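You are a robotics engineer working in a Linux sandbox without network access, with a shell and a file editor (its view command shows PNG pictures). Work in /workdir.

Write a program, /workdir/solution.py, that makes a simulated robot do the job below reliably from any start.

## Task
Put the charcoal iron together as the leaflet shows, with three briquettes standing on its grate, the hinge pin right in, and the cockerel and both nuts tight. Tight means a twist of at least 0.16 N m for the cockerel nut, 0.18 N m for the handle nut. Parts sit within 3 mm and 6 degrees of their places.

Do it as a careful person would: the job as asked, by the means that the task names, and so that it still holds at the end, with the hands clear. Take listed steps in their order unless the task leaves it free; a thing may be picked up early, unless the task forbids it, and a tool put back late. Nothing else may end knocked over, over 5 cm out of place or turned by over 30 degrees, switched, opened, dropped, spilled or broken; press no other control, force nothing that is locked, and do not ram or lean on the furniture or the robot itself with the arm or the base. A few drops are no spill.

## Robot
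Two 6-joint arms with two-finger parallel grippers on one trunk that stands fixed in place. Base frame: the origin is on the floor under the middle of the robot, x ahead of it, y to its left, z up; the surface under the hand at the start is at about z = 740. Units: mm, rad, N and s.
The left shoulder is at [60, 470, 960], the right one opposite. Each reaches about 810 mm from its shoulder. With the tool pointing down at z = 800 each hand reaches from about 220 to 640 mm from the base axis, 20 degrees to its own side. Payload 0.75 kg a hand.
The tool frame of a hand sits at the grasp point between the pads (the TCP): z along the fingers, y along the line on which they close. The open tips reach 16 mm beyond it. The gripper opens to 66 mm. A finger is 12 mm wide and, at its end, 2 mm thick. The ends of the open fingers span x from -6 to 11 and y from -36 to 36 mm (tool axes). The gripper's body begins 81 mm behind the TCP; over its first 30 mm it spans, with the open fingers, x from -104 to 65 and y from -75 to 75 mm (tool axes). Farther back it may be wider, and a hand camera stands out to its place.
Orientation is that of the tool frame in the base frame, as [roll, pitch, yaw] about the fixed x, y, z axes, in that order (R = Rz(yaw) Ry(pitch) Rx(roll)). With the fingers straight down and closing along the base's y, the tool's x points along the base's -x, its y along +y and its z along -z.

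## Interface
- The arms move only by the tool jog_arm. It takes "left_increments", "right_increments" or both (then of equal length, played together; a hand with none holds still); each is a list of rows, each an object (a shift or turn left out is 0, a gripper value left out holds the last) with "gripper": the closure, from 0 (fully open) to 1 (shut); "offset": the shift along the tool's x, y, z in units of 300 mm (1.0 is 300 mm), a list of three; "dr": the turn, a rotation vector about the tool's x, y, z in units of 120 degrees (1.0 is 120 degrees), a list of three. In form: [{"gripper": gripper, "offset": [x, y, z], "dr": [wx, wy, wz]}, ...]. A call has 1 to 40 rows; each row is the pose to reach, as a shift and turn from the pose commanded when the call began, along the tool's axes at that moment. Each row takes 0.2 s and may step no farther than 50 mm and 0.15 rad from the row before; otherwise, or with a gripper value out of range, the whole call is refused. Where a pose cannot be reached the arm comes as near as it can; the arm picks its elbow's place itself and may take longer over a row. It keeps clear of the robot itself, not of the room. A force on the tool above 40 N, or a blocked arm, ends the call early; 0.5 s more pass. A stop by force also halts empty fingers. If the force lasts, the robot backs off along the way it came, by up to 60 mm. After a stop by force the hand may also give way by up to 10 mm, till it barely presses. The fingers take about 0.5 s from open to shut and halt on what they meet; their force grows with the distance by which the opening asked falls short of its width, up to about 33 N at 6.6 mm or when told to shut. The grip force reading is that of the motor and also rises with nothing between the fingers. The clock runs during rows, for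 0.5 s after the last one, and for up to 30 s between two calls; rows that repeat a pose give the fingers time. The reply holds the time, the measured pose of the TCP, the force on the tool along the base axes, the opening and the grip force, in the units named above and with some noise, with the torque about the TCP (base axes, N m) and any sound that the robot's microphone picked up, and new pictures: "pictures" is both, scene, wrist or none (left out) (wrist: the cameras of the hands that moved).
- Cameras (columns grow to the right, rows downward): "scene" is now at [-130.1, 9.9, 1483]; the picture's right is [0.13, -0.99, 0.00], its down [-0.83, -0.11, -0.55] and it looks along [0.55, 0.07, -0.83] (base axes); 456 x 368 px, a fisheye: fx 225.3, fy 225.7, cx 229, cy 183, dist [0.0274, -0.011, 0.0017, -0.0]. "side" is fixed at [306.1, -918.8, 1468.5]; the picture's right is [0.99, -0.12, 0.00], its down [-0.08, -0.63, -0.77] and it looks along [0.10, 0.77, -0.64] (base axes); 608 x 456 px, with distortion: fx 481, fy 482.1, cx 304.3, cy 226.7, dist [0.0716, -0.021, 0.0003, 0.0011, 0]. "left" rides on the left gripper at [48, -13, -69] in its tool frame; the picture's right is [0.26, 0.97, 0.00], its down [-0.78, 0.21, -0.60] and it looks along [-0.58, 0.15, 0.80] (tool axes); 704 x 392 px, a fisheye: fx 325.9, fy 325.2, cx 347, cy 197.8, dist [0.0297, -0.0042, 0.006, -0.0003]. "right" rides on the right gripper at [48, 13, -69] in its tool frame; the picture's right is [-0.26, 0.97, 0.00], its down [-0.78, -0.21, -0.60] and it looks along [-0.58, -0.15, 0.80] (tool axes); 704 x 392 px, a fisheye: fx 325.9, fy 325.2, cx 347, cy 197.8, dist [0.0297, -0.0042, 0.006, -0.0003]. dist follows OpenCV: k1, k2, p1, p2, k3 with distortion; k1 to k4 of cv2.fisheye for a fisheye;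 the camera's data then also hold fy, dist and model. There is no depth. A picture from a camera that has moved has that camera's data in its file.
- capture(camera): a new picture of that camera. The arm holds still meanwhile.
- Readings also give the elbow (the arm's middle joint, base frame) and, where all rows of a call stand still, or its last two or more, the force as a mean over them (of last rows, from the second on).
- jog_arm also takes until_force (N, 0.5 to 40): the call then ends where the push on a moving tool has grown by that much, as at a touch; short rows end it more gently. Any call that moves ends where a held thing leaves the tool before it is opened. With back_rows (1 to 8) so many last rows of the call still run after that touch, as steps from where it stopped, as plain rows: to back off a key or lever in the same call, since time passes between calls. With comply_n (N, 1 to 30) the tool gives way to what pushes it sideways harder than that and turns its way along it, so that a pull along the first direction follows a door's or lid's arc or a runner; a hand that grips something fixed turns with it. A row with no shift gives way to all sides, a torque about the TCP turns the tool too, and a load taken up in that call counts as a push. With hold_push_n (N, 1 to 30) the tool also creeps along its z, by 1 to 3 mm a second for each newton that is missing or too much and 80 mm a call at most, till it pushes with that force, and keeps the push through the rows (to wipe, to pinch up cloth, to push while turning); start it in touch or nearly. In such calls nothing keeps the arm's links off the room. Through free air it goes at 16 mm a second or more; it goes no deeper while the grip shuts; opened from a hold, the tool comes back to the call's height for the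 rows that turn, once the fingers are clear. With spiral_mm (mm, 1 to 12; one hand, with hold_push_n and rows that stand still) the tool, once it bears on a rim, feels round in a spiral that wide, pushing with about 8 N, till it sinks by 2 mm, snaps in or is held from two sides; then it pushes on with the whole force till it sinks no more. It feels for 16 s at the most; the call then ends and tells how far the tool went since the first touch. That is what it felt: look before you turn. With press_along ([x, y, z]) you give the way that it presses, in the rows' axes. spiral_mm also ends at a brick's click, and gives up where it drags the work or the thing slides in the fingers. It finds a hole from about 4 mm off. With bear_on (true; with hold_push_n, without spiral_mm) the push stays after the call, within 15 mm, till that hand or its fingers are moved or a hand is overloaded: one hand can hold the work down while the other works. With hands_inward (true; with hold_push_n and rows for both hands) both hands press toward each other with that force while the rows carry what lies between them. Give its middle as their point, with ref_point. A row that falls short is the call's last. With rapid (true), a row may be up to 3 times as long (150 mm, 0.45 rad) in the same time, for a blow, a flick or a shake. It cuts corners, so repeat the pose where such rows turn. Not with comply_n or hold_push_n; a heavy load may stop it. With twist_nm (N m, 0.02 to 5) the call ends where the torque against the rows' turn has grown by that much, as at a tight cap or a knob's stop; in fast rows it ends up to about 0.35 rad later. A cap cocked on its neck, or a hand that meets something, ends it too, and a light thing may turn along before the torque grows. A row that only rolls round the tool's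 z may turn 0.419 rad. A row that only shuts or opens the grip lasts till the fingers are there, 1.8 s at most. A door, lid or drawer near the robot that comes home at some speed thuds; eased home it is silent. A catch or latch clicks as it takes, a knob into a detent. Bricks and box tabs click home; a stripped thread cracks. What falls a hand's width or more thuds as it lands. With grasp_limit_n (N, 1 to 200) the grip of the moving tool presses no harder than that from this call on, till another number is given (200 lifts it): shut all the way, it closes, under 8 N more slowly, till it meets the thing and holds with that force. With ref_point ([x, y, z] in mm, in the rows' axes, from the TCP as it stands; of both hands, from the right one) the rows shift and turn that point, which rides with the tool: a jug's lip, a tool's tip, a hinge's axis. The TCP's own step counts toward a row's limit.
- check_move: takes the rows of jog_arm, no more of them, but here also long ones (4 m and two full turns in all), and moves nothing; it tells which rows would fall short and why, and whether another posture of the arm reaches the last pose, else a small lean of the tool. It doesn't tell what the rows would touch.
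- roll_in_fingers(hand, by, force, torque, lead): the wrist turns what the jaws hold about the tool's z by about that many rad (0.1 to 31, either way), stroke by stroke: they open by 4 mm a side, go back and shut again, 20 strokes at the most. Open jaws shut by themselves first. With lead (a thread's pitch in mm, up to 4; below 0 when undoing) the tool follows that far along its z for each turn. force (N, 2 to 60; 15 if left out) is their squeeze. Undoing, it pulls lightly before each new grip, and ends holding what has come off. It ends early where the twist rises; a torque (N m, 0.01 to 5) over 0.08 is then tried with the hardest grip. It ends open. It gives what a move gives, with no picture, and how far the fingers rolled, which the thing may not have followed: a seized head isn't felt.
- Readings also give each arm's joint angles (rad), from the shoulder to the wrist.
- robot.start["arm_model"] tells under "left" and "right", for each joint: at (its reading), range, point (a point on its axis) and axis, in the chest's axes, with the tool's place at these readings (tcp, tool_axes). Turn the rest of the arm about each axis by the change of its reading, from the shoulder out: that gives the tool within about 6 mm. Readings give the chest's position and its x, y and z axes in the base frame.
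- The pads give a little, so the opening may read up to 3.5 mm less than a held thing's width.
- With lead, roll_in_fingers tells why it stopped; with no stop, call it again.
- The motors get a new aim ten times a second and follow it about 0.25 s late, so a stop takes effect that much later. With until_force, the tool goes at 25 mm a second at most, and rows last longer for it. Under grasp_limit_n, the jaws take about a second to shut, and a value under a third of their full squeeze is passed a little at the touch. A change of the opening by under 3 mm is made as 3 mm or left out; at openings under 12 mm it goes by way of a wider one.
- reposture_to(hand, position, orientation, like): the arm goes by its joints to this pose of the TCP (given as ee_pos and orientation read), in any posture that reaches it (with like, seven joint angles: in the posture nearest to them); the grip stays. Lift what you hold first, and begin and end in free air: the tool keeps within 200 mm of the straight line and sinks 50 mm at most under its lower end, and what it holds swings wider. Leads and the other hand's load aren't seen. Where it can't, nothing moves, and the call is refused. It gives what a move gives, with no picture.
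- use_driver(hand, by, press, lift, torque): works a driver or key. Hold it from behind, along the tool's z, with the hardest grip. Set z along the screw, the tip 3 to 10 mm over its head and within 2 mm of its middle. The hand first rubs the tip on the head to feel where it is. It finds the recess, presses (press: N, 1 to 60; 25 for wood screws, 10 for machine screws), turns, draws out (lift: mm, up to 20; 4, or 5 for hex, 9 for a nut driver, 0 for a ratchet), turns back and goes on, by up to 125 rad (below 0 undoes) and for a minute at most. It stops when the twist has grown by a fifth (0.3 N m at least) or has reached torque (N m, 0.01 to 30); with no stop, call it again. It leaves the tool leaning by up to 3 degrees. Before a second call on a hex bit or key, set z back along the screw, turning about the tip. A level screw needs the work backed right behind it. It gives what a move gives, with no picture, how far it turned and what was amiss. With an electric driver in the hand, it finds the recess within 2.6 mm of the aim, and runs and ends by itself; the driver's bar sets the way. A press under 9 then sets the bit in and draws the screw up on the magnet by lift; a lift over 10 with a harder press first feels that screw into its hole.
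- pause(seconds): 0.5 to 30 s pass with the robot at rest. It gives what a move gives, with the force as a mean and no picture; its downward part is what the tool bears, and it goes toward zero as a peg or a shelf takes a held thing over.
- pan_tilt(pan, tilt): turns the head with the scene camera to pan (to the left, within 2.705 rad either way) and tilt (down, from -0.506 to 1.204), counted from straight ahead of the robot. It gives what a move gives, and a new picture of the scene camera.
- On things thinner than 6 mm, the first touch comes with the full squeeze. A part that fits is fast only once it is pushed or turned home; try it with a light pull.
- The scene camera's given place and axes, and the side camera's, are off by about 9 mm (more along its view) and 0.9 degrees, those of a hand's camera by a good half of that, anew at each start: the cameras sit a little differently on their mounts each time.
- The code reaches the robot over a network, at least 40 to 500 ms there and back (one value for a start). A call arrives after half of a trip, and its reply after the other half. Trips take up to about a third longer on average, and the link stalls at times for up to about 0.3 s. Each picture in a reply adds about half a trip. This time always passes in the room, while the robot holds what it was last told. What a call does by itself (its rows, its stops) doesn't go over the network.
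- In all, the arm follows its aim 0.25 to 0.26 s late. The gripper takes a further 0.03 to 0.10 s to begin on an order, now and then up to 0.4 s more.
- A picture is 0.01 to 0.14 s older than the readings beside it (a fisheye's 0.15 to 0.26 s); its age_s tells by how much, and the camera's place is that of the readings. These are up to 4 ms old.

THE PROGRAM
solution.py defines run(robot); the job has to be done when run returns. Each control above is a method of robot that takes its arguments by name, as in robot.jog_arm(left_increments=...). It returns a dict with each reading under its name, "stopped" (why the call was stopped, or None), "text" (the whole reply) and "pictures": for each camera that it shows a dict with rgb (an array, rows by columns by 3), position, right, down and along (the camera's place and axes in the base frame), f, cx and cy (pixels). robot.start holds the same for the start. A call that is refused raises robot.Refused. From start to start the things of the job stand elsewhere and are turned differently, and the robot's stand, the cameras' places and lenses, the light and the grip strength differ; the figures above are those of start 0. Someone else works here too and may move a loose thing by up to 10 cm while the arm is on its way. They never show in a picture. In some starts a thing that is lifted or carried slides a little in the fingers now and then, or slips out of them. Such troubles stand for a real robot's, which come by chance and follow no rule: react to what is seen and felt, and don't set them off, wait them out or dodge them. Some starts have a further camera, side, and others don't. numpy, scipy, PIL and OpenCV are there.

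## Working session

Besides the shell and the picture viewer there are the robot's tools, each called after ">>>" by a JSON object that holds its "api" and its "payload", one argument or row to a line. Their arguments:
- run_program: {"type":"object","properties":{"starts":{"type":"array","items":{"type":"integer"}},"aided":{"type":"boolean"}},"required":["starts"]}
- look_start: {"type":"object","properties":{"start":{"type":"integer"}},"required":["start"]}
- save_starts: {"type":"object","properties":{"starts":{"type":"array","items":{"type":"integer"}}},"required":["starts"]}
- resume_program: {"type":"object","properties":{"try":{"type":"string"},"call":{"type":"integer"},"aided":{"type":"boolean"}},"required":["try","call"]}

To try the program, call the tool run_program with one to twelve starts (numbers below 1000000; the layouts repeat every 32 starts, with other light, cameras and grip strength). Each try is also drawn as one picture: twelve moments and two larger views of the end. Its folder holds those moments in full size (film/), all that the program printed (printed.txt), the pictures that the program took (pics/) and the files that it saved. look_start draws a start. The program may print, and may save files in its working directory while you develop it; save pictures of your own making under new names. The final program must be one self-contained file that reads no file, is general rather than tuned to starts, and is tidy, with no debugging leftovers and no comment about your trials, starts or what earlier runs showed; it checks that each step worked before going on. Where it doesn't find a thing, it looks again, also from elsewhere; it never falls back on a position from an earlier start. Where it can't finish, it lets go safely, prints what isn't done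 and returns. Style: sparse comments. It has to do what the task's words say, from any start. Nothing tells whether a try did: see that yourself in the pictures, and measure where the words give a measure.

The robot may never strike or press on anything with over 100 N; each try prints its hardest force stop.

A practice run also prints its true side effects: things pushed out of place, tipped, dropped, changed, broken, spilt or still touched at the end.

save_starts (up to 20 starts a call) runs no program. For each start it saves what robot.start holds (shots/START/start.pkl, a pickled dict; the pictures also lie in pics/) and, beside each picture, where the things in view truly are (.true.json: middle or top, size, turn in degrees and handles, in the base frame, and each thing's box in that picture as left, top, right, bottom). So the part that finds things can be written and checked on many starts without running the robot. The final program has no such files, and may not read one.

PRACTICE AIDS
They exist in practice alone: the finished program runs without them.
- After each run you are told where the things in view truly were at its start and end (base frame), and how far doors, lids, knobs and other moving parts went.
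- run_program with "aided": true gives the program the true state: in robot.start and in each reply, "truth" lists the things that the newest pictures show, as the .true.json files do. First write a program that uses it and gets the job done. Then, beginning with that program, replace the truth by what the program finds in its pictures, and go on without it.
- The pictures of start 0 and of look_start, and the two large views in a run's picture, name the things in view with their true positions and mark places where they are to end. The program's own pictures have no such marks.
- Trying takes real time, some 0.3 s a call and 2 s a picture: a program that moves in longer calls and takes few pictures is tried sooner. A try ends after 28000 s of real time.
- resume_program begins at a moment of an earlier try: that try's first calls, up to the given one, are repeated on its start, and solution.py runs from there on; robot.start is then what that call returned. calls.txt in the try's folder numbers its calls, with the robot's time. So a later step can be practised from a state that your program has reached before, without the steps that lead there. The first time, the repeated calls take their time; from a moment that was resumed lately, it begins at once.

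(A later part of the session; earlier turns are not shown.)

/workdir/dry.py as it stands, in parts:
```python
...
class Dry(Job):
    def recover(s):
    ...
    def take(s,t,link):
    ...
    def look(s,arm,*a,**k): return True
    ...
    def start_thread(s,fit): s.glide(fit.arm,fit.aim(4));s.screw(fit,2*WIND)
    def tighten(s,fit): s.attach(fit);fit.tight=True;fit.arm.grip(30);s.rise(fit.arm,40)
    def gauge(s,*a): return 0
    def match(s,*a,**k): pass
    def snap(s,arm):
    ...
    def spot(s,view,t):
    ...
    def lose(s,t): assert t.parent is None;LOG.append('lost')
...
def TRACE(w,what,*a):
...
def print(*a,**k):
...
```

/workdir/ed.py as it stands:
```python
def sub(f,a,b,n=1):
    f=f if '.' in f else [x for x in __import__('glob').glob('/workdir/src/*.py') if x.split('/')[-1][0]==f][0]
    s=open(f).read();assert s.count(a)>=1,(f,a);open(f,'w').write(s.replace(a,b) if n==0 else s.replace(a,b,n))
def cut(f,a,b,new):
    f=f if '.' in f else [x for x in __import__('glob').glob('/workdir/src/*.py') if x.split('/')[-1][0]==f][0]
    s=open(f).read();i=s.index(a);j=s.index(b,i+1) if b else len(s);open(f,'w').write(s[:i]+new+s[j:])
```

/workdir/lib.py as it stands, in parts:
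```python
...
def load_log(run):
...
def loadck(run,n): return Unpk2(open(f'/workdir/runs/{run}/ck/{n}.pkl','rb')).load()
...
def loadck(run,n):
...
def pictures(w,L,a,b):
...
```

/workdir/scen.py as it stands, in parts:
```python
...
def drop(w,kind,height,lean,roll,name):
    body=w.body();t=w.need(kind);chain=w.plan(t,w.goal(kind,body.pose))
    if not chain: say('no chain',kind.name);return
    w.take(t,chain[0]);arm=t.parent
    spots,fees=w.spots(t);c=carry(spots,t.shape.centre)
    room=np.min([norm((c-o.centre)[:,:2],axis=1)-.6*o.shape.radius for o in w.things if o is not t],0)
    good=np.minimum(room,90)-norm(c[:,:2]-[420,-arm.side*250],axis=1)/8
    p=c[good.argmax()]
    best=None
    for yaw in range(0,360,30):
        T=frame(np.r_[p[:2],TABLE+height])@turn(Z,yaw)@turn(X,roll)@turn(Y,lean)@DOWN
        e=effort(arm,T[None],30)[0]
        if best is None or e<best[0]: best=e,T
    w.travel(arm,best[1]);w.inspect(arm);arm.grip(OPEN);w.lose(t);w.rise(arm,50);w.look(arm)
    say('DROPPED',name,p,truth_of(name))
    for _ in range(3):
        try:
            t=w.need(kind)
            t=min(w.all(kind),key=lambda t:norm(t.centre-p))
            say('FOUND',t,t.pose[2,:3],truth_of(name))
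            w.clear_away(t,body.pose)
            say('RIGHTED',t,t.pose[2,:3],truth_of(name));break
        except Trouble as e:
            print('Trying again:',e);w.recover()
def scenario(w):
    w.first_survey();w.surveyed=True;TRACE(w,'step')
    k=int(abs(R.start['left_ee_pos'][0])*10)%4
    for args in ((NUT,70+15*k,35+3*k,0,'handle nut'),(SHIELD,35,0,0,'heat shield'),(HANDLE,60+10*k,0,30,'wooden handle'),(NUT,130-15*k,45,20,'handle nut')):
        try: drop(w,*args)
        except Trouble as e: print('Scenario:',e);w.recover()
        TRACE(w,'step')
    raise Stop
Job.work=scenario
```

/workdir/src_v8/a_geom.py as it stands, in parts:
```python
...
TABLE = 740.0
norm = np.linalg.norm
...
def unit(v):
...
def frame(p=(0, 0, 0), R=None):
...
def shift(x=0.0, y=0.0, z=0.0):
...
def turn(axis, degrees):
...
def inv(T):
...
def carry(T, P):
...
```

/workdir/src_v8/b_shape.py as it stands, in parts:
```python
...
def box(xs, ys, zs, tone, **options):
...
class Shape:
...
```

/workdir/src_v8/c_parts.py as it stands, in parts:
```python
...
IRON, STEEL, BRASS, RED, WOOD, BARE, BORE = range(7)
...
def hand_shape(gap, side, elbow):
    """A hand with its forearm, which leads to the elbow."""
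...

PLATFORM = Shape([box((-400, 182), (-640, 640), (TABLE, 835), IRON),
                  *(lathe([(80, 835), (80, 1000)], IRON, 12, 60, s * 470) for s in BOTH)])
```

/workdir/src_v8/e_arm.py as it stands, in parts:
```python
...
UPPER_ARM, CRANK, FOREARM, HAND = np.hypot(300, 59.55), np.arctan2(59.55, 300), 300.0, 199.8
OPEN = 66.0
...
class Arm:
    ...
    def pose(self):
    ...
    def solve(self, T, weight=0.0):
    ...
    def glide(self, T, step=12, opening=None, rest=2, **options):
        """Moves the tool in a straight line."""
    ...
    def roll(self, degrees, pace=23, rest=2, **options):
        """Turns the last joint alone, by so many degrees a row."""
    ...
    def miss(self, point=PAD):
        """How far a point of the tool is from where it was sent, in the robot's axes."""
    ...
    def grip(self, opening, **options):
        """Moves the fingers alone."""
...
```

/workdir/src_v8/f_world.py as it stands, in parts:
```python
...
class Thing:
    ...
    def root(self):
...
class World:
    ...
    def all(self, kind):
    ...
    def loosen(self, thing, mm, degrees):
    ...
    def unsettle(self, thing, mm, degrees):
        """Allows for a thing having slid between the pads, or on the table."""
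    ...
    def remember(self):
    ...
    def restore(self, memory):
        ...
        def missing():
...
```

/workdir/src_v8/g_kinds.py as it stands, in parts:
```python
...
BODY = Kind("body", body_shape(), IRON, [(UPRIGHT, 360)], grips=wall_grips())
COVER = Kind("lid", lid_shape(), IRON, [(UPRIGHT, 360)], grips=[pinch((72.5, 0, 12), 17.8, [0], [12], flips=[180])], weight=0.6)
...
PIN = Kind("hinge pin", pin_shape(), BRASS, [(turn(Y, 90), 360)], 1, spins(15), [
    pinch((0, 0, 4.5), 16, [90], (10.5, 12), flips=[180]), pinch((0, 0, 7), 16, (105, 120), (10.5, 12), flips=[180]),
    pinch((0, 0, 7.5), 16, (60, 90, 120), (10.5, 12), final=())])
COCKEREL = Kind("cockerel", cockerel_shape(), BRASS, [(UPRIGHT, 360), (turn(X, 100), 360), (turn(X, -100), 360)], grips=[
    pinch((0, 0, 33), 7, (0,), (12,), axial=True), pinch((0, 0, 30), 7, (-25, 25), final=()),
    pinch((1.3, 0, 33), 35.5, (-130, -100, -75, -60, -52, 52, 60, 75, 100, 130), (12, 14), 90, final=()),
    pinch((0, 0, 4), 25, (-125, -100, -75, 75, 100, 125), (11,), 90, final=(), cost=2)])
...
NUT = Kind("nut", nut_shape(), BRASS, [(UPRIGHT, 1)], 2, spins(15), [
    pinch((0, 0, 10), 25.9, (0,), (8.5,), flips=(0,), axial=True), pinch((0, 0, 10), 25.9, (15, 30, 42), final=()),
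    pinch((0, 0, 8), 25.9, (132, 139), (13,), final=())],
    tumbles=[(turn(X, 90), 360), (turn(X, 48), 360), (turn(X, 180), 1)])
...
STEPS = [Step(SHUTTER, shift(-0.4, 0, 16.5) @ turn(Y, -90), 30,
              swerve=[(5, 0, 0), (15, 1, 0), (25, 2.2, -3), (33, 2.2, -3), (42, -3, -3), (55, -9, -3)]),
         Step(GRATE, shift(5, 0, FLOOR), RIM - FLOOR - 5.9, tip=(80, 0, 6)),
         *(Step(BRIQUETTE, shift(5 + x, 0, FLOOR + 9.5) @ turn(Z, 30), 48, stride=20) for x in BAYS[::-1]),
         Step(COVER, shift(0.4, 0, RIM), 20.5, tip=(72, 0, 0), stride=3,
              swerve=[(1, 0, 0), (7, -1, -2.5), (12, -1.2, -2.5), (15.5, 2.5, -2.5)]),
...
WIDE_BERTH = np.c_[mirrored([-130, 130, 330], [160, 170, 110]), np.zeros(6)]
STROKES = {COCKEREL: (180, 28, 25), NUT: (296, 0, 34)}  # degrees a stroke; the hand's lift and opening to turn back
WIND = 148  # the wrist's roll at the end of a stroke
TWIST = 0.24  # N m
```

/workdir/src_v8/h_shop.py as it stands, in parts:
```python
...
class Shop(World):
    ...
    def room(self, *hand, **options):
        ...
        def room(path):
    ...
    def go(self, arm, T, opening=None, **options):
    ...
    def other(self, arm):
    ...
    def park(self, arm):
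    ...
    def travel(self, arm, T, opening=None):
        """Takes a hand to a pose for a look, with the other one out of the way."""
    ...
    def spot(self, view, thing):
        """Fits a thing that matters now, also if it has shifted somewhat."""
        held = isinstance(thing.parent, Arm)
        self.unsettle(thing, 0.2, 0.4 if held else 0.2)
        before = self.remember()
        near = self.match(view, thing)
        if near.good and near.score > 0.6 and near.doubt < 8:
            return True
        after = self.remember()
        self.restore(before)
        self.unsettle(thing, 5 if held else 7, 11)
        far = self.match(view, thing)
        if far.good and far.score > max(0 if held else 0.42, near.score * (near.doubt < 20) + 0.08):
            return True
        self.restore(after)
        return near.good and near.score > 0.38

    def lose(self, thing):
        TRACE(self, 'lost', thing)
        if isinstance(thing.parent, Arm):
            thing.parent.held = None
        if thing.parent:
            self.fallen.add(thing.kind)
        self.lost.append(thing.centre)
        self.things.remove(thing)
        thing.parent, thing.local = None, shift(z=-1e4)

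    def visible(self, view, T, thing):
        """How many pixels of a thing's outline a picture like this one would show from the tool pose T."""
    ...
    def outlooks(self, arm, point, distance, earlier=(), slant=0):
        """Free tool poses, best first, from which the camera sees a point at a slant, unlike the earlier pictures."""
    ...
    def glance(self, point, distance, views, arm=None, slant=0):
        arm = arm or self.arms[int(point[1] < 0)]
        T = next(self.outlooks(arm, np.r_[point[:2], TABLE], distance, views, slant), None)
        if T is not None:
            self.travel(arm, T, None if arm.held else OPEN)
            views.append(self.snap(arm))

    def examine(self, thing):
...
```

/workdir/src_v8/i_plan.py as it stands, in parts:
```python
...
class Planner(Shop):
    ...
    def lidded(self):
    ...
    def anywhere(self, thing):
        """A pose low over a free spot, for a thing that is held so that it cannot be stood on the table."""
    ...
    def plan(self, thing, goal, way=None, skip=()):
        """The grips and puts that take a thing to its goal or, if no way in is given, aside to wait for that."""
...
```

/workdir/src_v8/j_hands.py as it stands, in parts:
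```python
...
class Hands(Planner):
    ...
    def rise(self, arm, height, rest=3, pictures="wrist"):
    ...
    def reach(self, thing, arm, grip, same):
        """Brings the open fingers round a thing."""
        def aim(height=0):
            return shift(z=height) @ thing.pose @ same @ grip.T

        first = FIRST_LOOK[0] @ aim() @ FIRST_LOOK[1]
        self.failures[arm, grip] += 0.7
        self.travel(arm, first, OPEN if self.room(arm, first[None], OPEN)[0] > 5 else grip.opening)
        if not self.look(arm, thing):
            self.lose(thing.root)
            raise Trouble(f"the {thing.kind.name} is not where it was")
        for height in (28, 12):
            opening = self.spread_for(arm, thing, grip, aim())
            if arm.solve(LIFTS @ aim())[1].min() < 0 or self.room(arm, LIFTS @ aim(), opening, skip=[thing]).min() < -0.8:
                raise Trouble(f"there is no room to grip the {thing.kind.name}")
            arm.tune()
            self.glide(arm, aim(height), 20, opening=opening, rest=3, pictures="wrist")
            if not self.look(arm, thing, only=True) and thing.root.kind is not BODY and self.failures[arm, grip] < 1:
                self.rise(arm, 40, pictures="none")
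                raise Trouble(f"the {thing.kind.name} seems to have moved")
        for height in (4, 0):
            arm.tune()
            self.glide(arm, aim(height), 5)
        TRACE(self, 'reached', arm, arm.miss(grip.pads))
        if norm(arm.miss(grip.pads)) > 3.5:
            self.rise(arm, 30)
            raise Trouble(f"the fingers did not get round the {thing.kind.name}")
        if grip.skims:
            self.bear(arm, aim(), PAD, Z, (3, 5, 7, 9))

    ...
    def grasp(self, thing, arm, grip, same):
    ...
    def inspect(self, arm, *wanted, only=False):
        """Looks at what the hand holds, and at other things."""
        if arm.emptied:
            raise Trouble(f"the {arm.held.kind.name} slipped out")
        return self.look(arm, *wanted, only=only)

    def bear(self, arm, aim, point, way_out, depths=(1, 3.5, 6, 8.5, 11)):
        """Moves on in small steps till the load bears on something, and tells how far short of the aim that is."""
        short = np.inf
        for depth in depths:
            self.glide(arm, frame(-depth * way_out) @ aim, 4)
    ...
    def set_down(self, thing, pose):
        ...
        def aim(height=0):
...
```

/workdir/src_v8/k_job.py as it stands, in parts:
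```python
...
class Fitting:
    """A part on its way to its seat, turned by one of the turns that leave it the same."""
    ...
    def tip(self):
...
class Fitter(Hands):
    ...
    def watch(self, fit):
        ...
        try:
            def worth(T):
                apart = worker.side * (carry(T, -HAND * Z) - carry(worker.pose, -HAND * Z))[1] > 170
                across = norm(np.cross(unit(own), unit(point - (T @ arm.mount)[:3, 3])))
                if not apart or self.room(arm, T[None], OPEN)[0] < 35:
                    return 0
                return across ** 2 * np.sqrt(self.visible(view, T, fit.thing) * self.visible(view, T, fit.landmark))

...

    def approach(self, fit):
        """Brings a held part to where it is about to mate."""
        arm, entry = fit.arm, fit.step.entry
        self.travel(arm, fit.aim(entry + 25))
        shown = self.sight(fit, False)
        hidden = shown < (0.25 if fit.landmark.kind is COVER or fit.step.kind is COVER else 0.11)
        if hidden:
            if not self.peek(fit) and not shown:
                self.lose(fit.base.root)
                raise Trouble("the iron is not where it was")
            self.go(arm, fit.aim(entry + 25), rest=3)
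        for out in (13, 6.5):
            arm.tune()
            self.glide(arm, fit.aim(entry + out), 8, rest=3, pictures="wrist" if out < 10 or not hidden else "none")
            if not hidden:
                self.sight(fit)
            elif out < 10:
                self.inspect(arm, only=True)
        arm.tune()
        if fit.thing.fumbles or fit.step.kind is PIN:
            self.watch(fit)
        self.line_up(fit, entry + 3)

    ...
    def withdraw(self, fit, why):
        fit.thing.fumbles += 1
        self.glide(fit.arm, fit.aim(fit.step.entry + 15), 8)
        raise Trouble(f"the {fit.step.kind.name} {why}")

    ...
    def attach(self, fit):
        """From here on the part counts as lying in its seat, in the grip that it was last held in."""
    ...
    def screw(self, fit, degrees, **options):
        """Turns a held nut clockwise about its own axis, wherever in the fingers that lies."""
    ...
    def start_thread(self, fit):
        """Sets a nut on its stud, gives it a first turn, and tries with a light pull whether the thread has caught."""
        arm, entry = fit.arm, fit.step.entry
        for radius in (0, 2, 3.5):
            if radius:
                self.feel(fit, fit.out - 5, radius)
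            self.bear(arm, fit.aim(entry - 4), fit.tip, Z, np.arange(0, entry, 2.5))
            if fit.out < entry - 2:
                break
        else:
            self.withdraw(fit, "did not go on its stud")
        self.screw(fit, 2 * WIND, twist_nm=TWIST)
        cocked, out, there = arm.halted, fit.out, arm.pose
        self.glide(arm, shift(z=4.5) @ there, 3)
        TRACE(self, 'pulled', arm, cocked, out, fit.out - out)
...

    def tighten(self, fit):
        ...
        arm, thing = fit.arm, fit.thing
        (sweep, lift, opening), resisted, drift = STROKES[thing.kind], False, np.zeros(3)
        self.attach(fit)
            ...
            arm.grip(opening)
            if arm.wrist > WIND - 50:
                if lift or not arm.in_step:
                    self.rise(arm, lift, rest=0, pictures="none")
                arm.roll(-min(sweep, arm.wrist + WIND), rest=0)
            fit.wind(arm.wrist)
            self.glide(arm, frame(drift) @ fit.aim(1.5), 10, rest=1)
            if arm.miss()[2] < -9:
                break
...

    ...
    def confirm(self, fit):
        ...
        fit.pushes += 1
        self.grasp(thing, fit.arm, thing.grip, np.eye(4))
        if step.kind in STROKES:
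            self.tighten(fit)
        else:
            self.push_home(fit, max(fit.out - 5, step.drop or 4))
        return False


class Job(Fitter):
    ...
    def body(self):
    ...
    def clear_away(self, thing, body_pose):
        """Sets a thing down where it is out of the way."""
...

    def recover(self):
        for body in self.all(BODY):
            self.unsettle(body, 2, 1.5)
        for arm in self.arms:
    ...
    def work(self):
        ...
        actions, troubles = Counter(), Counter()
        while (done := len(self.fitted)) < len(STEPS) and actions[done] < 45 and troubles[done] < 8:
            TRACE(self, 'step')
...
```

```bash
cd /workdir; for r in runs/028_* runs/029_* runs/030_* runs/032_*; do echo == $r; awk '/== CK 1[45] /{f=1} /== CK 16 /{f=0} f' $r/trace.txt | grep -E "bear|pulled|!!|felt" | cut -c1-120; done
```

```text
== runs/028_start100
== runs/028_start111
== runs/028_start119
== runs/028_start137
743 1835s bear r gap24.0 F[-1. -1. 10.] -5.1 [ 0.6  0.  -1.9]
745 1845s pulled r gap24.0 F[ -2.  -1. -17.] False 6.0 1.0
804 1972s bear r gap24.0 F[-6. -0.  7.] 0.2 [-2.7 -0.4 -3.7]
823 2023s felt r gap24.0 F[ -5. -11.  -2.] 12.5 [ 0.9  0.6 -2.1] 3.1
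824 2029s felt r gap24.0 F[-5. -9. -2.] 12.5 [0.4 0.5 0.6] -0.6
828 2034s bear r gap24.0 F[ 2.  4. 11.] -6.3 [ 0.6 -0.  -3.2]
830 2044s pulled r gap24.0 F[ -3.  -4. -16.] False 4.6 1.0
== runs/029_start132
697 1862s bear r gap24.0 F[-2. -0. 11.] -5.3 [-0.2 -0.7 -4.2]
701 1877s pulled r gap23.9 F[ -1.  -0. -16.] False 5.7 0.7
768 2035s bear r gap23.9 F[ 0.  2. 12.] -5.5 [ 0.3 -0.2 -4. ]
772 2050s pulled r gap23.9 F[ -1.  -2. -15.] False 5.7 1.3
== runs/029_start140
== runs/029_start143
607 1438s bear r gap23.8 F[ 1.  4. -3.] -4.8 [ 0.6 -0.2 -2.2]
611 1451s pulled r gap23.8 F[  0.  -1. -16.] False 6.7 0.1
672 1587s bear r gap24.7 F[-0.  0.  5.] 0.6 [-1.6 -1.1 -4.1]
697 1644s bear l gap24.8 F[-0.  0. 12.] -5.8 [ 0.4 -0.1 -3.7]
701 1658s pulled l gap24.8 F[  2.  -2. -16.] False 5.8 0.2
== runs/029_start151
683 1686s bear r gap24.0 F[-8. -0.  9.] -1.1 [-1.   0.1 -4.9]
705 1735s bear r gap24.8 F[-6. -5. 10.] -5.1 [-0.6 -0.6 -4.4]
709 1749s pulled r gap24.8 F[ -2.  -2. -19.] False 6.4 0.2
773 1891s bear r gap23.8 F[ 3.  4. 12.] -6.1 [-0.1 -0.5 -3.4]
777 1905s pulled r gap23.8 F[ -1.  -2. -16.] False 5.3 0.4
== runs/030_start134
== runs/030_start148
== runs/030_start158
== runs/030_start159
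730 1645s bear r gap23.7 F[ 0.  2. 12.] -5.4 [ 0.5  0.  -2.1]
734 1659s pulled r gap23.7 F[  1.   2. -16.] False 6.6 0.1
798 1794s bear r gap24.9 F[ 2.  4. 12.] -5.3 [ 0.1  0.1 -2.2]
802 1807s pulled r gap24.9 F[ -4.  -8. -19.] False 6.3 0.7
== runs/032_start166
724 1695s bear r gap24.1 F[6. 8. 0.] -4.6 [ 0.1 -0.1 -2.9]
728 1709s pulled r gap23.8 F[  1.   1. -18.] False 6.7 0.3
788 1842s bear r gap23.8 F[ -4. -12.   6.] -0.2 [-0.5 -1.2 -3.3]
816 1907s bear l gap23.8 F[ 1. -2. 11.] -6.0 [-0.3  0.  -4. ]
820 1921s pulled l gap23.8 F[ -2.   3. -16.] False 5.3 0.5
== runs/032_start172
751 1759s bear r gap23.9 F[ 2.  0. 12.] -5.0 [-0.5  0.1 -2.5]
755 1773s pulled r gap23.9 F[ -1.  -1. -14.] False 6.9 0.7
819 1908s bear r gap23.9 F[-2. -3.  5.] -5.6 [-1.1 -0.3 -4.4]
823 1922s pulled r gap23.6 F[ -5.  -7. -18.] False 6.1 1.0
835 1942s !! Trying again: the nut was not gripped well
854 2034s !! Trying again: there is no room to grip the nut
856 2038s !! Trying again: there is no room to grip the nut
858 2042s !! Trying again: there is no room to grip the nut
860 2046s !! Trying again: there is no room to grip the nut
862 2050s !! Trying again: there is no room to grip the nut
864 2053s !! Trying again: there is no room to grip the nut
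866 2057s !! Trying again: there is no room to grip the nut
== runs/032_start180
== runs/032_start190
892 2156s bear r gap25.0 F[ 8. 14.  2.] -4.9 [ 0.2  0.1 -2.6]
896 2171s pulled r gap25.0 F[ -4.  -5. -17.] False 6.6 0.2
956 2306s bear r gap23.9 F[-6. -4.  7.] 0.8 [-1.6 -1.6 -4.3]
974 2349s bear l gap24.1 F[-1.  1.  5.] -0.9 [-2.5  0.8 -2.6]
997 2395s bear l gap23.7 F[-0.  0. 13.] -6.4 [ 0.1 -0.7 -3.6]
1001 2409s pulled l gap23.7 F[ -1.   1. -16.] False 5.5 0.4
```

```bash
cd /workdir; awk '/== CK 6 /{f=1} /== CK 7 /{f=0} f' runs/032_start190/trace.txt | cut -c1-170; for r in runs/028_* runs/029_* runs/030_* runs/032_*; do echo == $r $(awk '/== CK 6 /{f=1} /== CK 7 /{f=0} f' $r/trace.txt | grep -E "watch|!!" | cut -c1-80 | awk '{print $3,$4,$5,$6,$7}' | tr '\n' ';'); done
```

```text
265 653s == CK 6 cpu95
265 653s drags [415. 156.]39 l[69. -0.]n9->[354.  33.]27c1
265 653s plan long sleeve[312. -29. 759.] l15@[312. -29.] l15@[310. 270.]
267 673s look l long sleeve:0.57/1.00[-0.9  1.2 -1.2][1.1 1.2 0.1]
268 676s look l long sleeve:0.54/1.00[-0.5  0.1 -0.9][-0.2 -0.2  0.3]
269 677s look l long sleeve:0.53/1.00[ 0.1  0.1 -0.6][ 0.1 -0.1  1.9]
271 680s reached l gap25.8 F[ 2. -1.  3.] [-0.2  0.1 -0.3]
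272 681s close l gap14.7 F[ 1. -1.  6.] w16.2
273 684s look l long sleeve:0.65/0.80[-0.3  0.  -0.2][0.3 0.1 1.1]
273 684s plan long sleeve[312. -27. 814.] l15@[312. -27.] l15@[310. 270.]
276 699s look l long sleeve:0.60/0.80[-0.2 -0.1 -0.2][-0.1 -0.1  0.2]
280 705s bear l gap14.7 F[-1. -0. 12.] -0.5 [ 0.2  0.8 -3. ]
283 709s look l long sleeve:0.74/0.95[-0.1 -0.4  0.6][0.2 0.4 1.4]
283 709s == CK 6 cpu109
283 709s drags [415. 155.]39 l[69. -0.]n7->[360.  67.]48c0
285 717s look l lid:0.81/0.58[ 0.3  0.2 -0.5][ 0.1 -0.2  0.1]
286 719s look l lid:0.79/0.38[-0.1  0.1 -0.6][ 0.2  0.1 -0.1]
287 721s look l lid:0.80/0.32[-0.3 -0.1 -0.2][ 0.1  0.1 -0. ]
289 724s reached l gap27.5 F[ 2. -1.  2.] [-0.3 -0.  -0.1]
290 725s close l gap17.6 F[-2.  2.  3.] w17.8
291 728s drag l gap17.8 F[-2. 17.  1.] [-27.8 -24.2  -0.2] [ 0.4  1.5 -2.9] None
292 731s drag l gap17.6 F[ 1. 16.  2.] [-34.4 -24.5  -0.1] [-0.2  1.4 -3. ] None
296 738s look l lid:0.78/0.45[0.8 0.6 0.2][ 0.  -0.2 -1. ]
297 741s look l lid:0.83/0.98[-0.3 -0.1 -0.9][ 0.  -0.1  0. ]
297 741s dragged [365.  71.]51 hand [367.  70.]51 plan [360.  67.]48
297 741s == CK 6 cpu111
297 741s drags [365.  71.]51
297 741s == CK 6 cpu112
297 741s plan hinge pin[ 425. -268.  757.] r1@[ 425. -268.] r15@[301. -16.]
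300 754s look r hinge pin:0.51/1.00[-0.4 -0.4  0.3][-0.1  0.4  5.7]
301 756s look r hinge pin:0.62/1.00[0.5 0.3 0.3][-0.  -0.2 -1.4]
302 758s look r hinge pin:0.59/1.00[ 0.2  0.1 -0.1][-0.1 -0.4 -1.8]
304 761s reached r gap26.0 F[-4. -2.  2.] [0.7 0.5 0.5]
305 762s close r gap14.5 F[-4. -3.  2.] w16
306 764s look r hinge pin:0.41/0.91[-0.5  0.  -0.2][-0.8 -7.2 -4.8]
306 764s == CK 6 cpu113
306 764s plan hinge pin[ 426. -269.  810.] r1@[ 426. -269.] r15@[301. -17.]
308 773s look r lid:- hinge pin:0.47/0.91[ 0.2  0.1 -0.2][-0.7 -2.4 -1.3]
309 777s look r lid:0.64/0.71[-1.2  0.2  1. ][0.1 0.4 0.1] hinge pin:0.43/0.91[-0.3 -0.1 -0.4][-0.8 -2.7 -3. ]
310 781s look r lid:0.53/0.28[-0.4 -0.6  0.2][-0.1  0.3 -0.1] hinge pin:-
313 787s look r hinge pin:0.44/0.89[ 0.   0.1 -0.2][-0.6 -2.6 -1. ]
316 791s approach r gap14.7 F[ 6.  5. -3.] [-0.6 -0.1 -0.8]
317 792s slide r gap14.7 F[ 6.  6. -3.] 83 [-5.5  2.8 -0.7] 6.0
319 799s felt r gap14.7 F[ 6.  4. -4.] 83 [-5.   1.9  1.1] 6.0
321 805s felt r gap14.7 F[ 3.  2. -4.] 83 [-5.   2.2 -1.1] 6.0
322 806s slide r gap14.7 F[ 8.  4. -3.] 79.0 [-8.6  5.1 -1.1] 9.9
324 813s felt r gap14.7 F[ 4.  2. -5.] 79.0 [-4.1  3.   1.1] 9.8
326 819s felt r gap14.7 F[-2. -4.  1.] 79.0 [-4.7  1.7 -0.3] 9.6
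327 821s !! Trying again: the hinge pin stuck 89 mm from its seat
327 821s == CK 6 cpu115
327 821s plan hinge pin[382. -83. 827.] r15@[382. -83.] r15@[301. -17.]
328 824s look r lid:- hinge pin:0.43/0.90[-0.  -0.1 -0.3][-1.4 -1.7  1.4]
329 828s look r lid:0.64/0.65[-0.8  0.4  0.1][0.1 0.2 0.2] hinge pin:0.45/0.91[-0.2 -0.1 -0.3][-0.5 -1.8 -1.1]
330 831s look r lid:0.53/0.29[-0.3  0.3 -0.2][ 0.2  0.1 -0.1] hinge pin:0.36/0.91[ 0.1  0.  -0.1][ 0.1 -1.4  0.6]
333 837s look r hinge pin:0.44/0.90[ 0.2  0.1 -0. ][-0.3 -1.   1.2]
336 841s approach r gap14.7 F[ 3.  4. -4.] [-0.1  0.8 -0.6]
337 843s slide r gap14.7 F[ 6.  4. -4.] 83 [-4.8  3.1 -0.7] 5.7
339 849s felt r gap14.7 F[ 5.  2. -4.] 83 [-3.1  4.   0.7] 5.6
341 856s felt r gap14.7 F[-4. -6.  0.] 83 [-3.6  3.7  0.6] 5.5
342 857s slide r gap14.7 F[-3. -6. -0.] 79.0 [-7.3  6.   0.9] 9.5
344 863s felt r gap14.7 F[ 0. -3.  2.] 79.0 [-3.8  3.3 -0.4] 9.5
346 870s felt r gap14.7 F[-4. -6.  0.] 79.0 [-3.5  3.5  0.6] 9.3
347 871s !! Trying again: the hinge pin stuck 88 mm from its seat
347 871s == CK 6 cpu118
347 871s plan hinge pin[381. -84. 827.] r15@[381. -84.] r1@[ 498. -368.] r0@[ 498. -368.] r15@[302. -17.]
349 881s look r hinge pin:0.48/0.89[-0.3  0.1  0.1][-0.2  3.2 -6.4]
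353 886s bear r gap14.7 F[-6. -1. 11.] -1.1 [ 0.6  0.1 -2.4]
356 890s look r hinge pin:0.41/1.00[ 0.9 -0.2  0.7][-0.1  0.6  8.8]
356 890s == CK 6 cpu119
356 890s plan hinge pin[ 498. -368.  748.] r0@[ 498. -368.] r15@[302. -17.]
357 893s look r hinge pin:0.65/1.00[ 0.9 -0.1  0.1][0.2 1.2 1.3]
358 895s look r hinge pin:0.42/1.00[-0.4  0.4 -0. ][-0.2 -0.1 -2.1]
359 897s look r hinge pin:0.41/1.00[ 0.3 -0.2  0.1][-0.4 -0.4 -3.5]
361 900s reached r gap25.6 F[1. 1. 3.] [-0.5  0.7 -0.7]
362 901s close r gap14.7 F[0. 0. 5.] w16
363 903s look r hinge pin:0.50/0.87[ 0.4 -0.1  0.6][-0.2  2.9 -4.4]
363 903s == CK 6 cpu120
363 903s plan hinge pin[ 497. -368.  804.] r0@[ 497. -368.] r15@[301. -17.]
365 911s look r lid:- hinge pin:0.38/0.87[ 0.8 -0.1  0. ][-1.3 -3.8 -1.9]
366 915s look r lid:0.63/0.67[-0.7  0.3  0.8][0.1 0.3 0.3] hinge pin:0.43/0.89[ 0.3 -0.   0.3][ 0.6  2.4 -3.5]
367 919s look r lid:0.57/0.21[-0.   0.8 -0.1][ 0.4 -0.1 -0.5] hinge pin:0.36/0.87[ 0.5 -0.1 -0.1][-1.2 -3.7 -9.3]
370 924s look r hinge pin:0.38/0.86[ 0.5 -0.  -0.1][-0.9 -3.9 -5.2]
374 933s watch [-0.5 -2.1  1.1] [ 0.3 -0.2 -0. ]
374 933s look l lid:0.61/0.94[-0.2  0.9  0.2][ 0.2  0.2 -0.1] hinge pin:0.55/0.84[-2.7 -3.8  2.3][-2.9  6.4 13.4]
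374 933s watch [1.2 2.2 1. ] [-1.9  0.6 -0. ]
377 941s approach r gap14.7 F[-4. -3.  1.] [ 0.5 -0.1 -0.1]
378 942s slide r gap14.7 F[ 6.  5. -4.] 83 [-3.2  2.  -0.3] 3.7
380 949s felt r gap14.7 F[ 4.  4. -4.] 83 [-0.4 -0.3  0.6] 0.1
381 950s slide r gap14.7 F[ 6.  6. -4.] 79.0 [-0.7 -0.1  0.8] 0.5
382 951s slide r gap14.7 F[ 6.  7. -3.] 69.6 [0.5 0.6 0.6] -0.0
383 953s slide r gap14.7 F[1. 0. 2.] 60.2 [-0.8  1.6  1.4] 1.6
384 955s slide r gap14.7 F[ 2.  2. -5.] 50.9 [-0.5  0.1 -0. ] 0.5
385 956s slide r gap14.7 F[ 3.  2. -6.] 41.5 [-1.3  1.3  0.1] 1.8
386 958s slide r gap14.7 F[-2. -5.  1.] 32.1 [-0.5  0.4  1. ] 0.6
387 960s slide r gap14.7 F[-4. -7.  1.] 22.8 [-0.9  0.4  0.9] 1.0
388 961s slide r gap14.7 F[-2. -2.  2.] 13.4 [ 0.7 -0.2  0.5] -0.6
389 963s slide r gap14.7 F[-4. -6.  0.] 4.0 [ 0.7 -0.2  0.4] -0.7
391 965s bear r gap14.7 F[-2. -5.  1.] 1.2 [-3.6  3.   0.3]
394 969s == CK 6 cpu123
395 970s look r hinge pin:0.64/0.28[-0.6  0.3 -0.6][-0.   2.4 -0.9]
395 970s seated hinge pin[302. -18. 827.] [ 0.4 -0.5  0.3] [ 0.4 -0.   0. ] score0.64 n168 share0.28
== runs/028_start100
== runs/028_start111
== runs/028_start119 !! Trying again: the hinge;
== runs/028_start137
== runs/029_start132 watch [ 0.1 -2.3 0.6];watch [ 0.3 -1.3 1.;
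== runs/029_start140 !! Trying again: the hinge;watch [-1.2 -1.5 0.8] [0.3;watch [-0.7 1.4 1.1] [-1.7;
== runs/029_start143 watch [-0.5 -1.2 0.2] [0.1;watch [-0.2 -0.3 0.4] [-0.4;
== runs/029_start151 watch [ 0.5 -0.7 0.9];watch [0.8 0.7 1.3] [-0.8;
== runs/030_start134 watch [-0. -1.6 -0. ];watch [-0. -1.6 -0. ];
== runs/030_start148 watch [-0.5 -1.1 0.8] [;watch [-0. 0.1 0.8] [-0.6;
== runs/030_start158
== runs/030_start159 watch [ 0. -1. 0.7];watch [-0. -1.3 0.5] [-0.5;
== runs/032_start166 watch [-0.5 -0.6 0.2] [-0.4;watch [0.4 1.6 0.5] [-1.5;
== runs/032_start172 watch [ 0.3 -2.1 0.9];watch [ 0.6 -0.7 1.3];
== runs/032_start180
== runs/032_start190 !! Trying again: the hinge;!! Trying again: the hinge;watch [-0.5 -2.1 1.1] [;watch [1.2 2.2 1. ];
```

```bash
cd /workdir; export OMP_NUM_THREADS=1; cat > x5.py <<'E'
from lib import *
run='032_start190';w=loadck(run,306);L=load_log(run)
pin=w.all(PIN)[0];body=w.all(BODY)[0];step=STEPS[6]
goal=body.pose@step.seat;ch=w.plan(pin,goal,body.pose@step.way@inv(goal))
fit=Fitting(step,pin,ch[1].same,body,w.lidded())
for n,a in pictures(w,L,306,313): view=w.snap(a)
for n,a in pictures(w,L,296,297): lv=w.snap(a)
for n,a in pictures(w,L,312,313): pass
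worker,arm=fit.arm,w.other(fit.arm)
point = fit.thing.pose[:3] @ inv(fit.same) @ fit.step.tip[:, 3]
own = point - (worker.pose @ worker.mount)[:3, 3]
w.screens = [(hand_shape(round(worker.gap), worker.side, carry(inv(worker.pose), worker.elbow)), worker.pose)]
print(point,carry(worker.pose,-HAND*Z),worker.pose[:3,3])
P=list(islice(w.outlooks(arm, point, 190, slant=60), 400));print(len(P))
for i,T in enumerate(P):
    ap=worker.side * (carry(T, -HAND * Z) - carry(worker.pose, -HAND * Z))[1];r=w.room(arm,T[None],OPEN)[0]
    if ap>170 and r>=35:
        across = norm(np.cross(unit(own), unit(point - (T @ arm.mount)[:3, 3])))
        a,b=w.visible(lv, T, fit.thing), w.visible(lv, T, fit.landmark)
        print(i,round(ap),round(r),round(across,2),a,b,round(across**2*np.sqrt(a*b)))
E
python3 x5.py | head -50; grep -n "TRACE(self, 'watch'" src/k_job.py; python3 calls.py 032_start190 313 316 | cut -c1-200
```

```text
[337.24 -47.54 827.09] [ 372.29 -146.36 1031.38] [ 406.77 -108.62  838.23]
228
162 310 54 1.0 176 416 268
185 286 36 0.96 192 560 300
190 300 40 1.0 160 384 248
204 310 40 1.0 184 544 315
95:                TRACE(self, 'watch', fit)
100:                TRACE(self, 'watch', fit)
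313 787 jog r 4 [-6.6 -3.5 -2.5] [ 0.2 -0.   0.1]  -> [ 412.4 -109.1  840.7] q [  3.4  41.  -96.9] gap 14.7 F [ 2.  2. -5.] -0.05 
314 788 jog l 1 [0 0 0] [0 0 0] g66 -> [ 405.   430.5 1080.5] q [  2.6 108.7  -0.9] gap 65.7 F [ 2. -1.  1.] -0.02 
315 789 jog l 3 [-5.5  0.9  3.9] [-0.2  0.7 -0.1]  -> [ 407.3  429.9 1078.5] q [  2.6 108.9  -0.6] gap 65.7 F [-8.  0. -4.] -0.02 
316 791 jog r 3 [-3.9  4.3  1.8] [-0.6 -0.   0.1]  -> [ 410.4 -106.5  842. ] q [  3.2  41.2 -96.4] gap 14.7 F [ 6.  5. -3.] -0.06 
```

```bash
cd /workdir; cat > e1.py <<'E'
from ed import *
# watch: more posts, no try/finally
cut('k','        try:\n            def worth(T):','    def approach(self, fit):','''        arm.grip(OPEN)
        view = self.snap(arm)

        def apart(T):
            return worker.side * carry(T - worker.pose, -HAND * Z)[1] > 170 and self.room(arm, T[None], OPEN)[0] > 35

        def worth(T):
            across = norm(np.cross(unit(own), unit(point - (T @ arm.mount)[:3, 3])))
            return across ** 2 * np.sqrt(self.visible(view, T, fit.thing) * self.visible(view, T, fit.landmark))

        posts = [T for far in (190, 260) for T in islice(filter(apart, self.outlooks(arm, point, far, slant=60)), 50)]
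        post = max(posts, key=worth, default=None)
        if post is not None and worth(post) > 20:
            self.parked.discard(arm)
            self.go(arm, post, rest=3, pictures="wrist")
            worker.take(arm.reply)
            view = self.snap(arm)
            TRACE(self, 'watch', fit)
            if self.spot(view, fit.landmark):
                self.unsettle(fit.thing, 0.7, 1)
                self.spot(view, fit.thing)
            TRACE(self, 'look', view, [fit.landmark, fit.thing], True)
            TRACE(self, 'watch', fit)
            self.park(arm)
            worker.take(arm.reply)
        self.screens = []

''')
sub('k','''        fit.thing.fumbles += 1
''','''        fit.thing.fumbles += 1
        self.loosen(fit.thing, 1, 2)
''')
cut('k','        self.screw(fit, 2 * WIND, twist_nm=TWIST)','    def tighten','''        for push in (4.5, 7):
            self.glide(arm, fit.aim(fit.out - push), 4)
            self.screw(fit, 2 * WIND, twist_nm=TWIST)
            cocked, out, there = arm.halted, fit.out, arm.pose
            self.glide(arm, shift(z=4.5) @ there, 3)
            TRACE(self, 'pulled', arm, cocked, out, fit.out - out)
            if not cocked and fit.out < out + 2.2:
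                return self.glide(arm, shift(z=-1) @ there, 3)
            self.screw(fit, -WIND - arm.wrist)
        self.withdraw(fit, "did not catch on its thread")

''')
sub('k','(sweep, lift, opening), resisted','(sweep, height, lift, opening), resisted')
sub('k','''                if lift or not arm.in_step:
                    self.rise(arm, lift, rest=0, pictures="none")
                arm.roll(-min(sweep, arm.wrist + WIND), rest=0)
''','''                self.rise(arm, lift, rest=0, pictures="none")
                arm.roll(-min(sweep, arm.wrist + WIND), rest=0, twist_nm=1.5 * TWIST)
                if arm.halted:
                    break
''')
sub('k','fit.aim(1.5), 10, rest=1)','fit.aim(height), 10, rest=1)')
sub('g','STROKES = {COCKEREL: (180, 28, 25), NUT: (296, 0, 34)}  # degrees a stroke; the hand\'s lift and opening to turn back',
'''# Degrees a stroke, how high over the seat the nut is gripped, and the hand's lift and opening to turn back
STROKES = {COCKEREL: (180, 1.5, 28, 25), NUT: (296, 3, 5, 34)}''')
sub('k','''        self.grasp(thing, fit.arm, thing.grip, np.eye(4))
        if step.kind in STROKES:
            self.tighten(fit)
        else:
''','''        if step.kind in STROKES:
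            holds = product([grip for grip in step.kind.grips if grip.final], step.kind.same)
            self.grasp(thing, fit.arm, *min(holds, key=lambda h: abs(fit.arm.solve(thing.pose @ h[1] @ h[0].T)[0][5])))
            self.tighten(fit)
        else:
            self.grasp(thing, fit.arm, thing.grip, np.eye(4))
''')
sub('k','''    def recover(self):
''','''    def recover(self):
        self.screens = []
''')
sub('k','''            if arm.emptied:
                self.lose(arm.held)
                arm.grip(20)
''','''            if arm.emptied:
                if self.pending:
                    self.pending.slipped = True
                    self.attach(self.pending)
                else:
                    self.lose(arm.held)
                arm.grip(20)
''')
sub('k','actions[done] < 45 and troubles[done] < 8','actions[done] < 60 and troubles[done] < 12')
sub('k','''            for _ in range(3):
                with suppress(*self.setbacks):
                    self.recover()
                    if arm.held:
                        self.clear_away(arm.held, self.body().pose)
''','''            for attempt in range(4):
                with suppress(*self.setbacks):
                    self.recover()
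                    if arm.held and attempt < 2:
                        self.clear_away(arm.held, self.body().pose)
                    elif arm.held:
                        self.set_down(arm.held, self.anywhere(arm.held))
''')
# reach
sub('j','''            if not self.look(arm, thing, only=True) and thing.root.kind is not BODY and self.failures[arm, grip] < 1:
''','''            self.look(arm, thing, only=True)
            if thing not in self.last_view.seen and thing.root.kind is not BODY and self.failures[arm, grip] < 1:
''')
sub('j','''        if norm(arm.miss(grip.pads)) > 3.5:
''','''        miss = arm.miss(grip.pads)
        if norm(miss - max(miss[2], 0) / 2 * Z) > 3.5:
''')
# spot with leaps
cut('h','        after = self.remember()\n','    def lose(self','''        after, root = self.remember(), thing.root
        seen = near.good and near.score > 0.38
        needed = max(0 if held else 0.42, near.score * (near.doubt < 20) + 0.08)
        middle = frame(root.centre)
        leaps = shift(z=[-6, -11]) if held else middle @ turn(Z, [0, -18, 18]) @ inv(middle) if root.kind is BODY else []
        for i, leap in enumerate([np.eye(4), *leaps]):
            self.restore(before)
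            root.local = root.local @ inv(root.pose) @ leap @ root.pose
            self.unsettle(thing, 5 if held else 18 if i else 7, 11)
            far = self.match(view, thing)
            if far.good and far.score > needed:
                after, seen, needed = self.remember(), True, far.score
            if seen and not i:
                break
            needed = max(needed, 0.45 if held else 0.55)
        self.restore(after)
        return seen

''')
sub('h','self.lost.append(thing.centre)','self.lost.append((thing.kind, thing.pose))')
sub('h','''        arm = arm or self.arms[int(point[1] < 0)]
        T = next(self.outlooks(arm, np.r_[point[:2], TABLE], distance, views, slant), None)
        if T is not None:
            self.travel(arm, T, None if arm.held else OPEN)
            views.append(self.snap(arm))
''','''        """Adds a picture of a place to the views. While a tall thing is missing, the hands keep above its height."""
        arm = arm or self.arms[int(point[1] < 0)]
        self.screens = [(CANOPY, np.eye(4))] if self.things and {BODY, COVER} & set(self.missing()) else []
        T = next(self.outlooks(arm, np.r_[point[:2], TABLE], distance, views, slant), None)
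        if T is not None:
            self.travel(arm, T, None if arm.held else OPEN)
            views.append(self.snap(arm))
        self.screens = []
''')
sub('c','PLATFORM = Shape(','CANOPY = Shape([box((0, 900), (-900, 900), (0, TABLE + 185), IRON)])\nPLATFORM = Shape(')
E
python3 e1.py; grep -n "\.lost" src/*.py dry.py scen.py scr.py; sed -n 1,200p dry.py
```

```text
src/h_shop.py:21:        self.parked, self.last_view, self.lost, self.margin = set(), None, [], MARGIN
src/h_shop.py:164:        self.lost.append((thing.kind, thing.pose))
src/h_shop.py:258:        for point in self.lost:
src/h_shop.py:267:        self.lost = []
# dry run of the planning with perfect sensing: python3 dry.py layouts [seed]
exec(open('/workdir/lib.py').read())
rng=np.random.default_rng(int(sys.argv[2]) if len(sys.argv)>2 else 0)
def elbow(side,T):
    a=inverse(side,T)[0]/DEG;return carry(frame(shoulder(side))@turn(Z,side*a[0])@turn(Y,a[1]),[59.55,0,300])
class Fake:
    class Refused(Exception): pass
    def __init__(s,start): s.start=start;s.T={h:rpose(start,h) for h in('left','right')};s.gap={'left':66,'right':66};s.t=0;s.n=0;s.pics=0
    def reply(s):
        r=dict(stopped=None,text='',pictures={},time=s.t);s.n+=1
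        for h,T in s.T.items(): r.update({h+'_ee_pos':T[:3,3],h+'_orientation':Rotation.from_matrix(T[:3,:3]).as_euler('xyz'),h+'_finger_gap':s.gap[h],h+'_wrist_force':[0,0,0],h+'_elbow':elbow(1 if h=='right' else -1,T),h+'_ft_torque':[0,0,0]})
        return r
    def jog_arm(s,pictures='none',**k):
        h='left' if 'left_increments' in k else 'right';rows=k[h+'_increments'];assert len(rows)<=40
        M=twist(np.array([np.r_[np.array(r.get('offset',[0,0,0]))*300,np.array(r.get('dr',[0,0,0]))*120*DEG] for r in rows]))
        d=untwist(inv(np.concatenate([[np.eye(4)],M[:-1]]))@M)
        roll=abs(d[:,:5]).max()<1e-6
        if norm(d[:,:3],axis=1).max()>50 or norm(d[:,3:],axis=1).max()>(.419 if roll else .15): raise s.Refused('row too long')
        T=s.T[h]@M;sl=inverse(1 if h=='right' else -1,T)[1]
        if sl.min()<-.03 and s.n>3: print('   LIMIT',h,sl.min().round(2),STEPS[len(w.fitted)].kind.name)
        s.T[h]=T[-1];s.t+=.2*len(rows)+.8;s.pics+=pictures!='none'
        if 'gripper' in rows[-1]: s.gap[h]=66*(1-rows[-1]['gripper'])
        return s.reply()
    def reposture_to(s,hand,position,orientation,like):
        s.T[hand]=frame(position,Rotation.from_euler('xyz',orientation).as_matrix());return s.reply()
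Arm.lags=lambda s,q:(0*np.asarray(q),0*np.asarray(q))
Arm.tune=lambda s:None
class Quit(Exception): pass
SLIP=float(os.environ.get('SLIP',0))
class Dry(Job):
    def recover(s):
        super().recover();s.nt=getattr(s,'nt',0)+1
        if s.nt>2+CNT['slip']*3: raise Quit
    def first_survey(s): s.come_in()
    def take(s,t,link):
        super().take(t,link)
        if rng.random()<SLIP:
            k=t.kind;arm=link.arm;c=t.centre[:2];far=rng.random()*.7*(rng.random()<.5);c=c+far*(s.body().centre[:2]-c)+rng.normal(0,30,2)
            rests=[r for r in k.rests+k.tumbles*(k is NUT)+k.tumbles[1:]*2*(k is HANDLE) if carry(r[0],k.shape.corners)[:,2].min()<1]
            if k is COCKEREL: rests=rests[1:]
            rest=rests[rng.integers(len(rests))][0]
            for i in range(300):
                T=shift(*(c+rng.normal(0,i*.7,2)),TABLE)@turn(Z,rng.uniform(0,360))@rest
                on=s.ground(k,carry(T,k.shape.centre)[:2])[0];T=shift(z=on-TABLE)@T
                if pick(s.inland,cell_of(carry(T,k.shape.centre)[None]))[0]>.05 and min(separation(k.shape,(shift(z=1)@T)[None],5,o.shape,o.pose)[0] for o in s.things if o is not t)>.5: break
            arm.held=None;t.parent=None;t.local=T;s.fallen.add(k);arm.grip(20);CNT['slip']+=1
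            raise Trouble(f'SLIP {k.name} {t.centre.round()} {T[2,:3].round(1)}')
    def look(s,arm,*a,**k): return True
    def sight(s,fit,only=True): return 1
    def close(s,arm,kind,grip): arm.grip(0);arm.gap=arm.robot.gap[arm.name]=grip.width
    def bear(s,arm,aim,*a): s.glide(arm,aim,4);return 0
    def start_thread(s,fit): s.glide(fit.arm,fit.aim(4));s.screw(fit,2*WIND)
    def tighten(s,fit): s.attach(fit);fit.tight=True;fit.arm.grip(30);s.rise(fit.arm,40)
    def gauge(s,*a): return 0
    def match(s,*a,**k): pass
    def snap(s,arm):
        v=copy.copy(VIEWS[arm.name]);v.arm=arm;return v
    def spot(s,view,t):
        if t.parent in s.arms: CNT['watch']+=1;T=view.arm.pose;WL.append((t.kind.name[:3],round(s.visible(view,T,t)),round(s.room(view.arm,T[None],OPEN)[0])))
        return True
    def lose(s,t): assert t.parent is None;LOG.append('lost')
    def rake(s,t):
        a=s.arms[1];super().rake(t);LOG.append('RAKE');i=unit((shoulder(1)-t.centre)*[1,1,0]);d=wrap(2*(heading(i)-heading(t.pose[:,0])))/2
        t.local=frame(t.centre+20*i)@turn(Z,np.sign(d)*min(abs(d),35))@frame(-t.centre)@t.local
    def drag(s,body,move):
        super().drag(body,move);body.local=body.local@frame(FOOTING)@shift(*rng.normal(0,4,2))@turn(Z,rng.normal(0,3))@frame(-FOOTING)
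        if s.lidded() is None: pass
def TRACE(w,what,*a):
    if what=='plan': LOG.append(f"{a[0].kind.name[:5]}:"+(' '.join(f"{l.arm.name[0]}{angle((l.pose@l.grip.T)[:3,2],-Z):.0f}" for l in a[1]) if a[1] else 'NONE'))
    if what=='dragged': LOG.append('D%d,%d,%d'%(*carry(a[0].pose,FOOTING)[:2],heading(a[0].pose[:,0])));CNT['drag']+=1
    if what=='bear': pass
_sd=Hands.set_down
def sd(s,thing,link): CNT['put '+thing.kind.name]+=1;_sd(s,thing,link)
Hands.set_down=sd
def build(st):
    start=pickle.load(open(f'/workdir/shots/{st}/start.pkl','rb'));w=Dry(Fake(start));w.gone=WL;WL.clear()
    for a in w.arms: VIEWS[a.name]=w.open_view(a)
    K={v:k for k in KINDS for n,v in TN.items() if k.name==n};K.update({'parts board':BOARD,'shield rest':STAND})
    tr={}
    for f in glob.glob(f'/workdir/shots/{st}/pics/*.true.json'):
        j=json.load(open(f));j=j if isinstance(j,list) else j.get('things',j)
    for x in TR[st]:
        k=K.get(x['name'])
        if k is None: continue
        c=np.array(x['centre']);yaw=x['yaw'];lying=x['tilt']>45
        if k is PIN:
            R=turn(Z,yaw+90)@turn(Y,90);w.add(BOARD,shift(*c[:2],TABLE)@turn(Z,yaw+90)@shift(-41,70),0,0)
        elif k is SHUTTER: R=turn(Z,yaw+180)
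        elif k is COCKEREL: R=turn(Z,yaw+177)@turn(X,rng.choice([-1,1])*x['tilt'])
        elif lying: R=turn(Z,yaw)@turn(X,90)
        else: R=turn(Z,yaw+30*(k is BRIQUETTE))
        if k is SHIELD: w.add(STAND,shift(*c[:2],TABLE)@turn(Z,yaw),0,0)
        P=carry(R,k.shape.corners);mid=(P.min(0)+P.max(0))/2 if k is COCKEREL and lying else carry(R,k.shape.centre)
        T=frame(np.r_[c[:2]-mid[:2],(x['foot_top_z'][0] if k is not COCKEREL else 740+8*(c[2]>755 and lying) if lying else x['foot_top_z'][0])-P[:,2].min()])@R
        w.add(k,T,0,0)
    for k in [k for f in FAMILIES for k in f]:
        while len(w.all(k))<k.count:
            free=[t for t in w.all(BOARD)];pass
            t=w.add(k,shift(500,-400,TABLE),0,0);sp=w.spots(t)[0];t.local=sp[rng.choice(np.flatnonzero((sp[:,1,3]<-400)&(sp[:,0,3]>450)))]
    P=np.concatenate([carry(t.pose,t.shape.corners) for t in w.things]);front=min(P[:,0].min()-10,290);left=min(max(P[:,1].max()+15,545,w.all(COVER)[0].centre[1]+300),755);w.arms[0].low=LOW if left>630 else STOOPED;right=min(left-1285,P[:,1].min()-15)
    x,y,_=GRID.transpose(2,0,1);w.inland=np.uint8(np.clip(np.min([x-front,y-right,left-y],0),0,255));w.bounds=np.array([(0,right-20,TABLE),(900,left+20,2000)])
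    far=max(carry(t.pose,t.shape.corners)[:,0].max() for t in w.things if abs(t.centre[1])<230)
    w.add(LEAFLET,shift(max(far+25,690),0,TABLE),0,0)
    return w
_p=print
def print(*a,**k):
    if a[0]=='Trying again:': LOG.append('!!'+str(a[1]))
    else: _p(*a,**k)
VIEWS={};WL=[];FRONT={};PINYAW=SHYAW=0
if __name__=='__main__':
  for st in map(int,sys.argv[1].split(',')):
    LOG=[];CNT=Counter();t0=time.time();w=build(st)
    r=w.arms[0].robot
    try: ok=w.work()
    except Quit: ok=False
    if not ok:
        w.setbacks=None
        for a in w.arms: a.robot=None
        w.pending=None;w.failures=Counter();dump(w,f'dw/{st}.pkl')
    print(st,'OK' if ok else f'FAIL at {len(w.fitted)}',f'sim{r.t:.0f} calls{r.n} cpu{time.time()-t0:.0f}',dict(CNT),w.gone or '',flush=True)
    if not ok or len(sys.argv)>3: print('   ',' | '.join(LOG))
```

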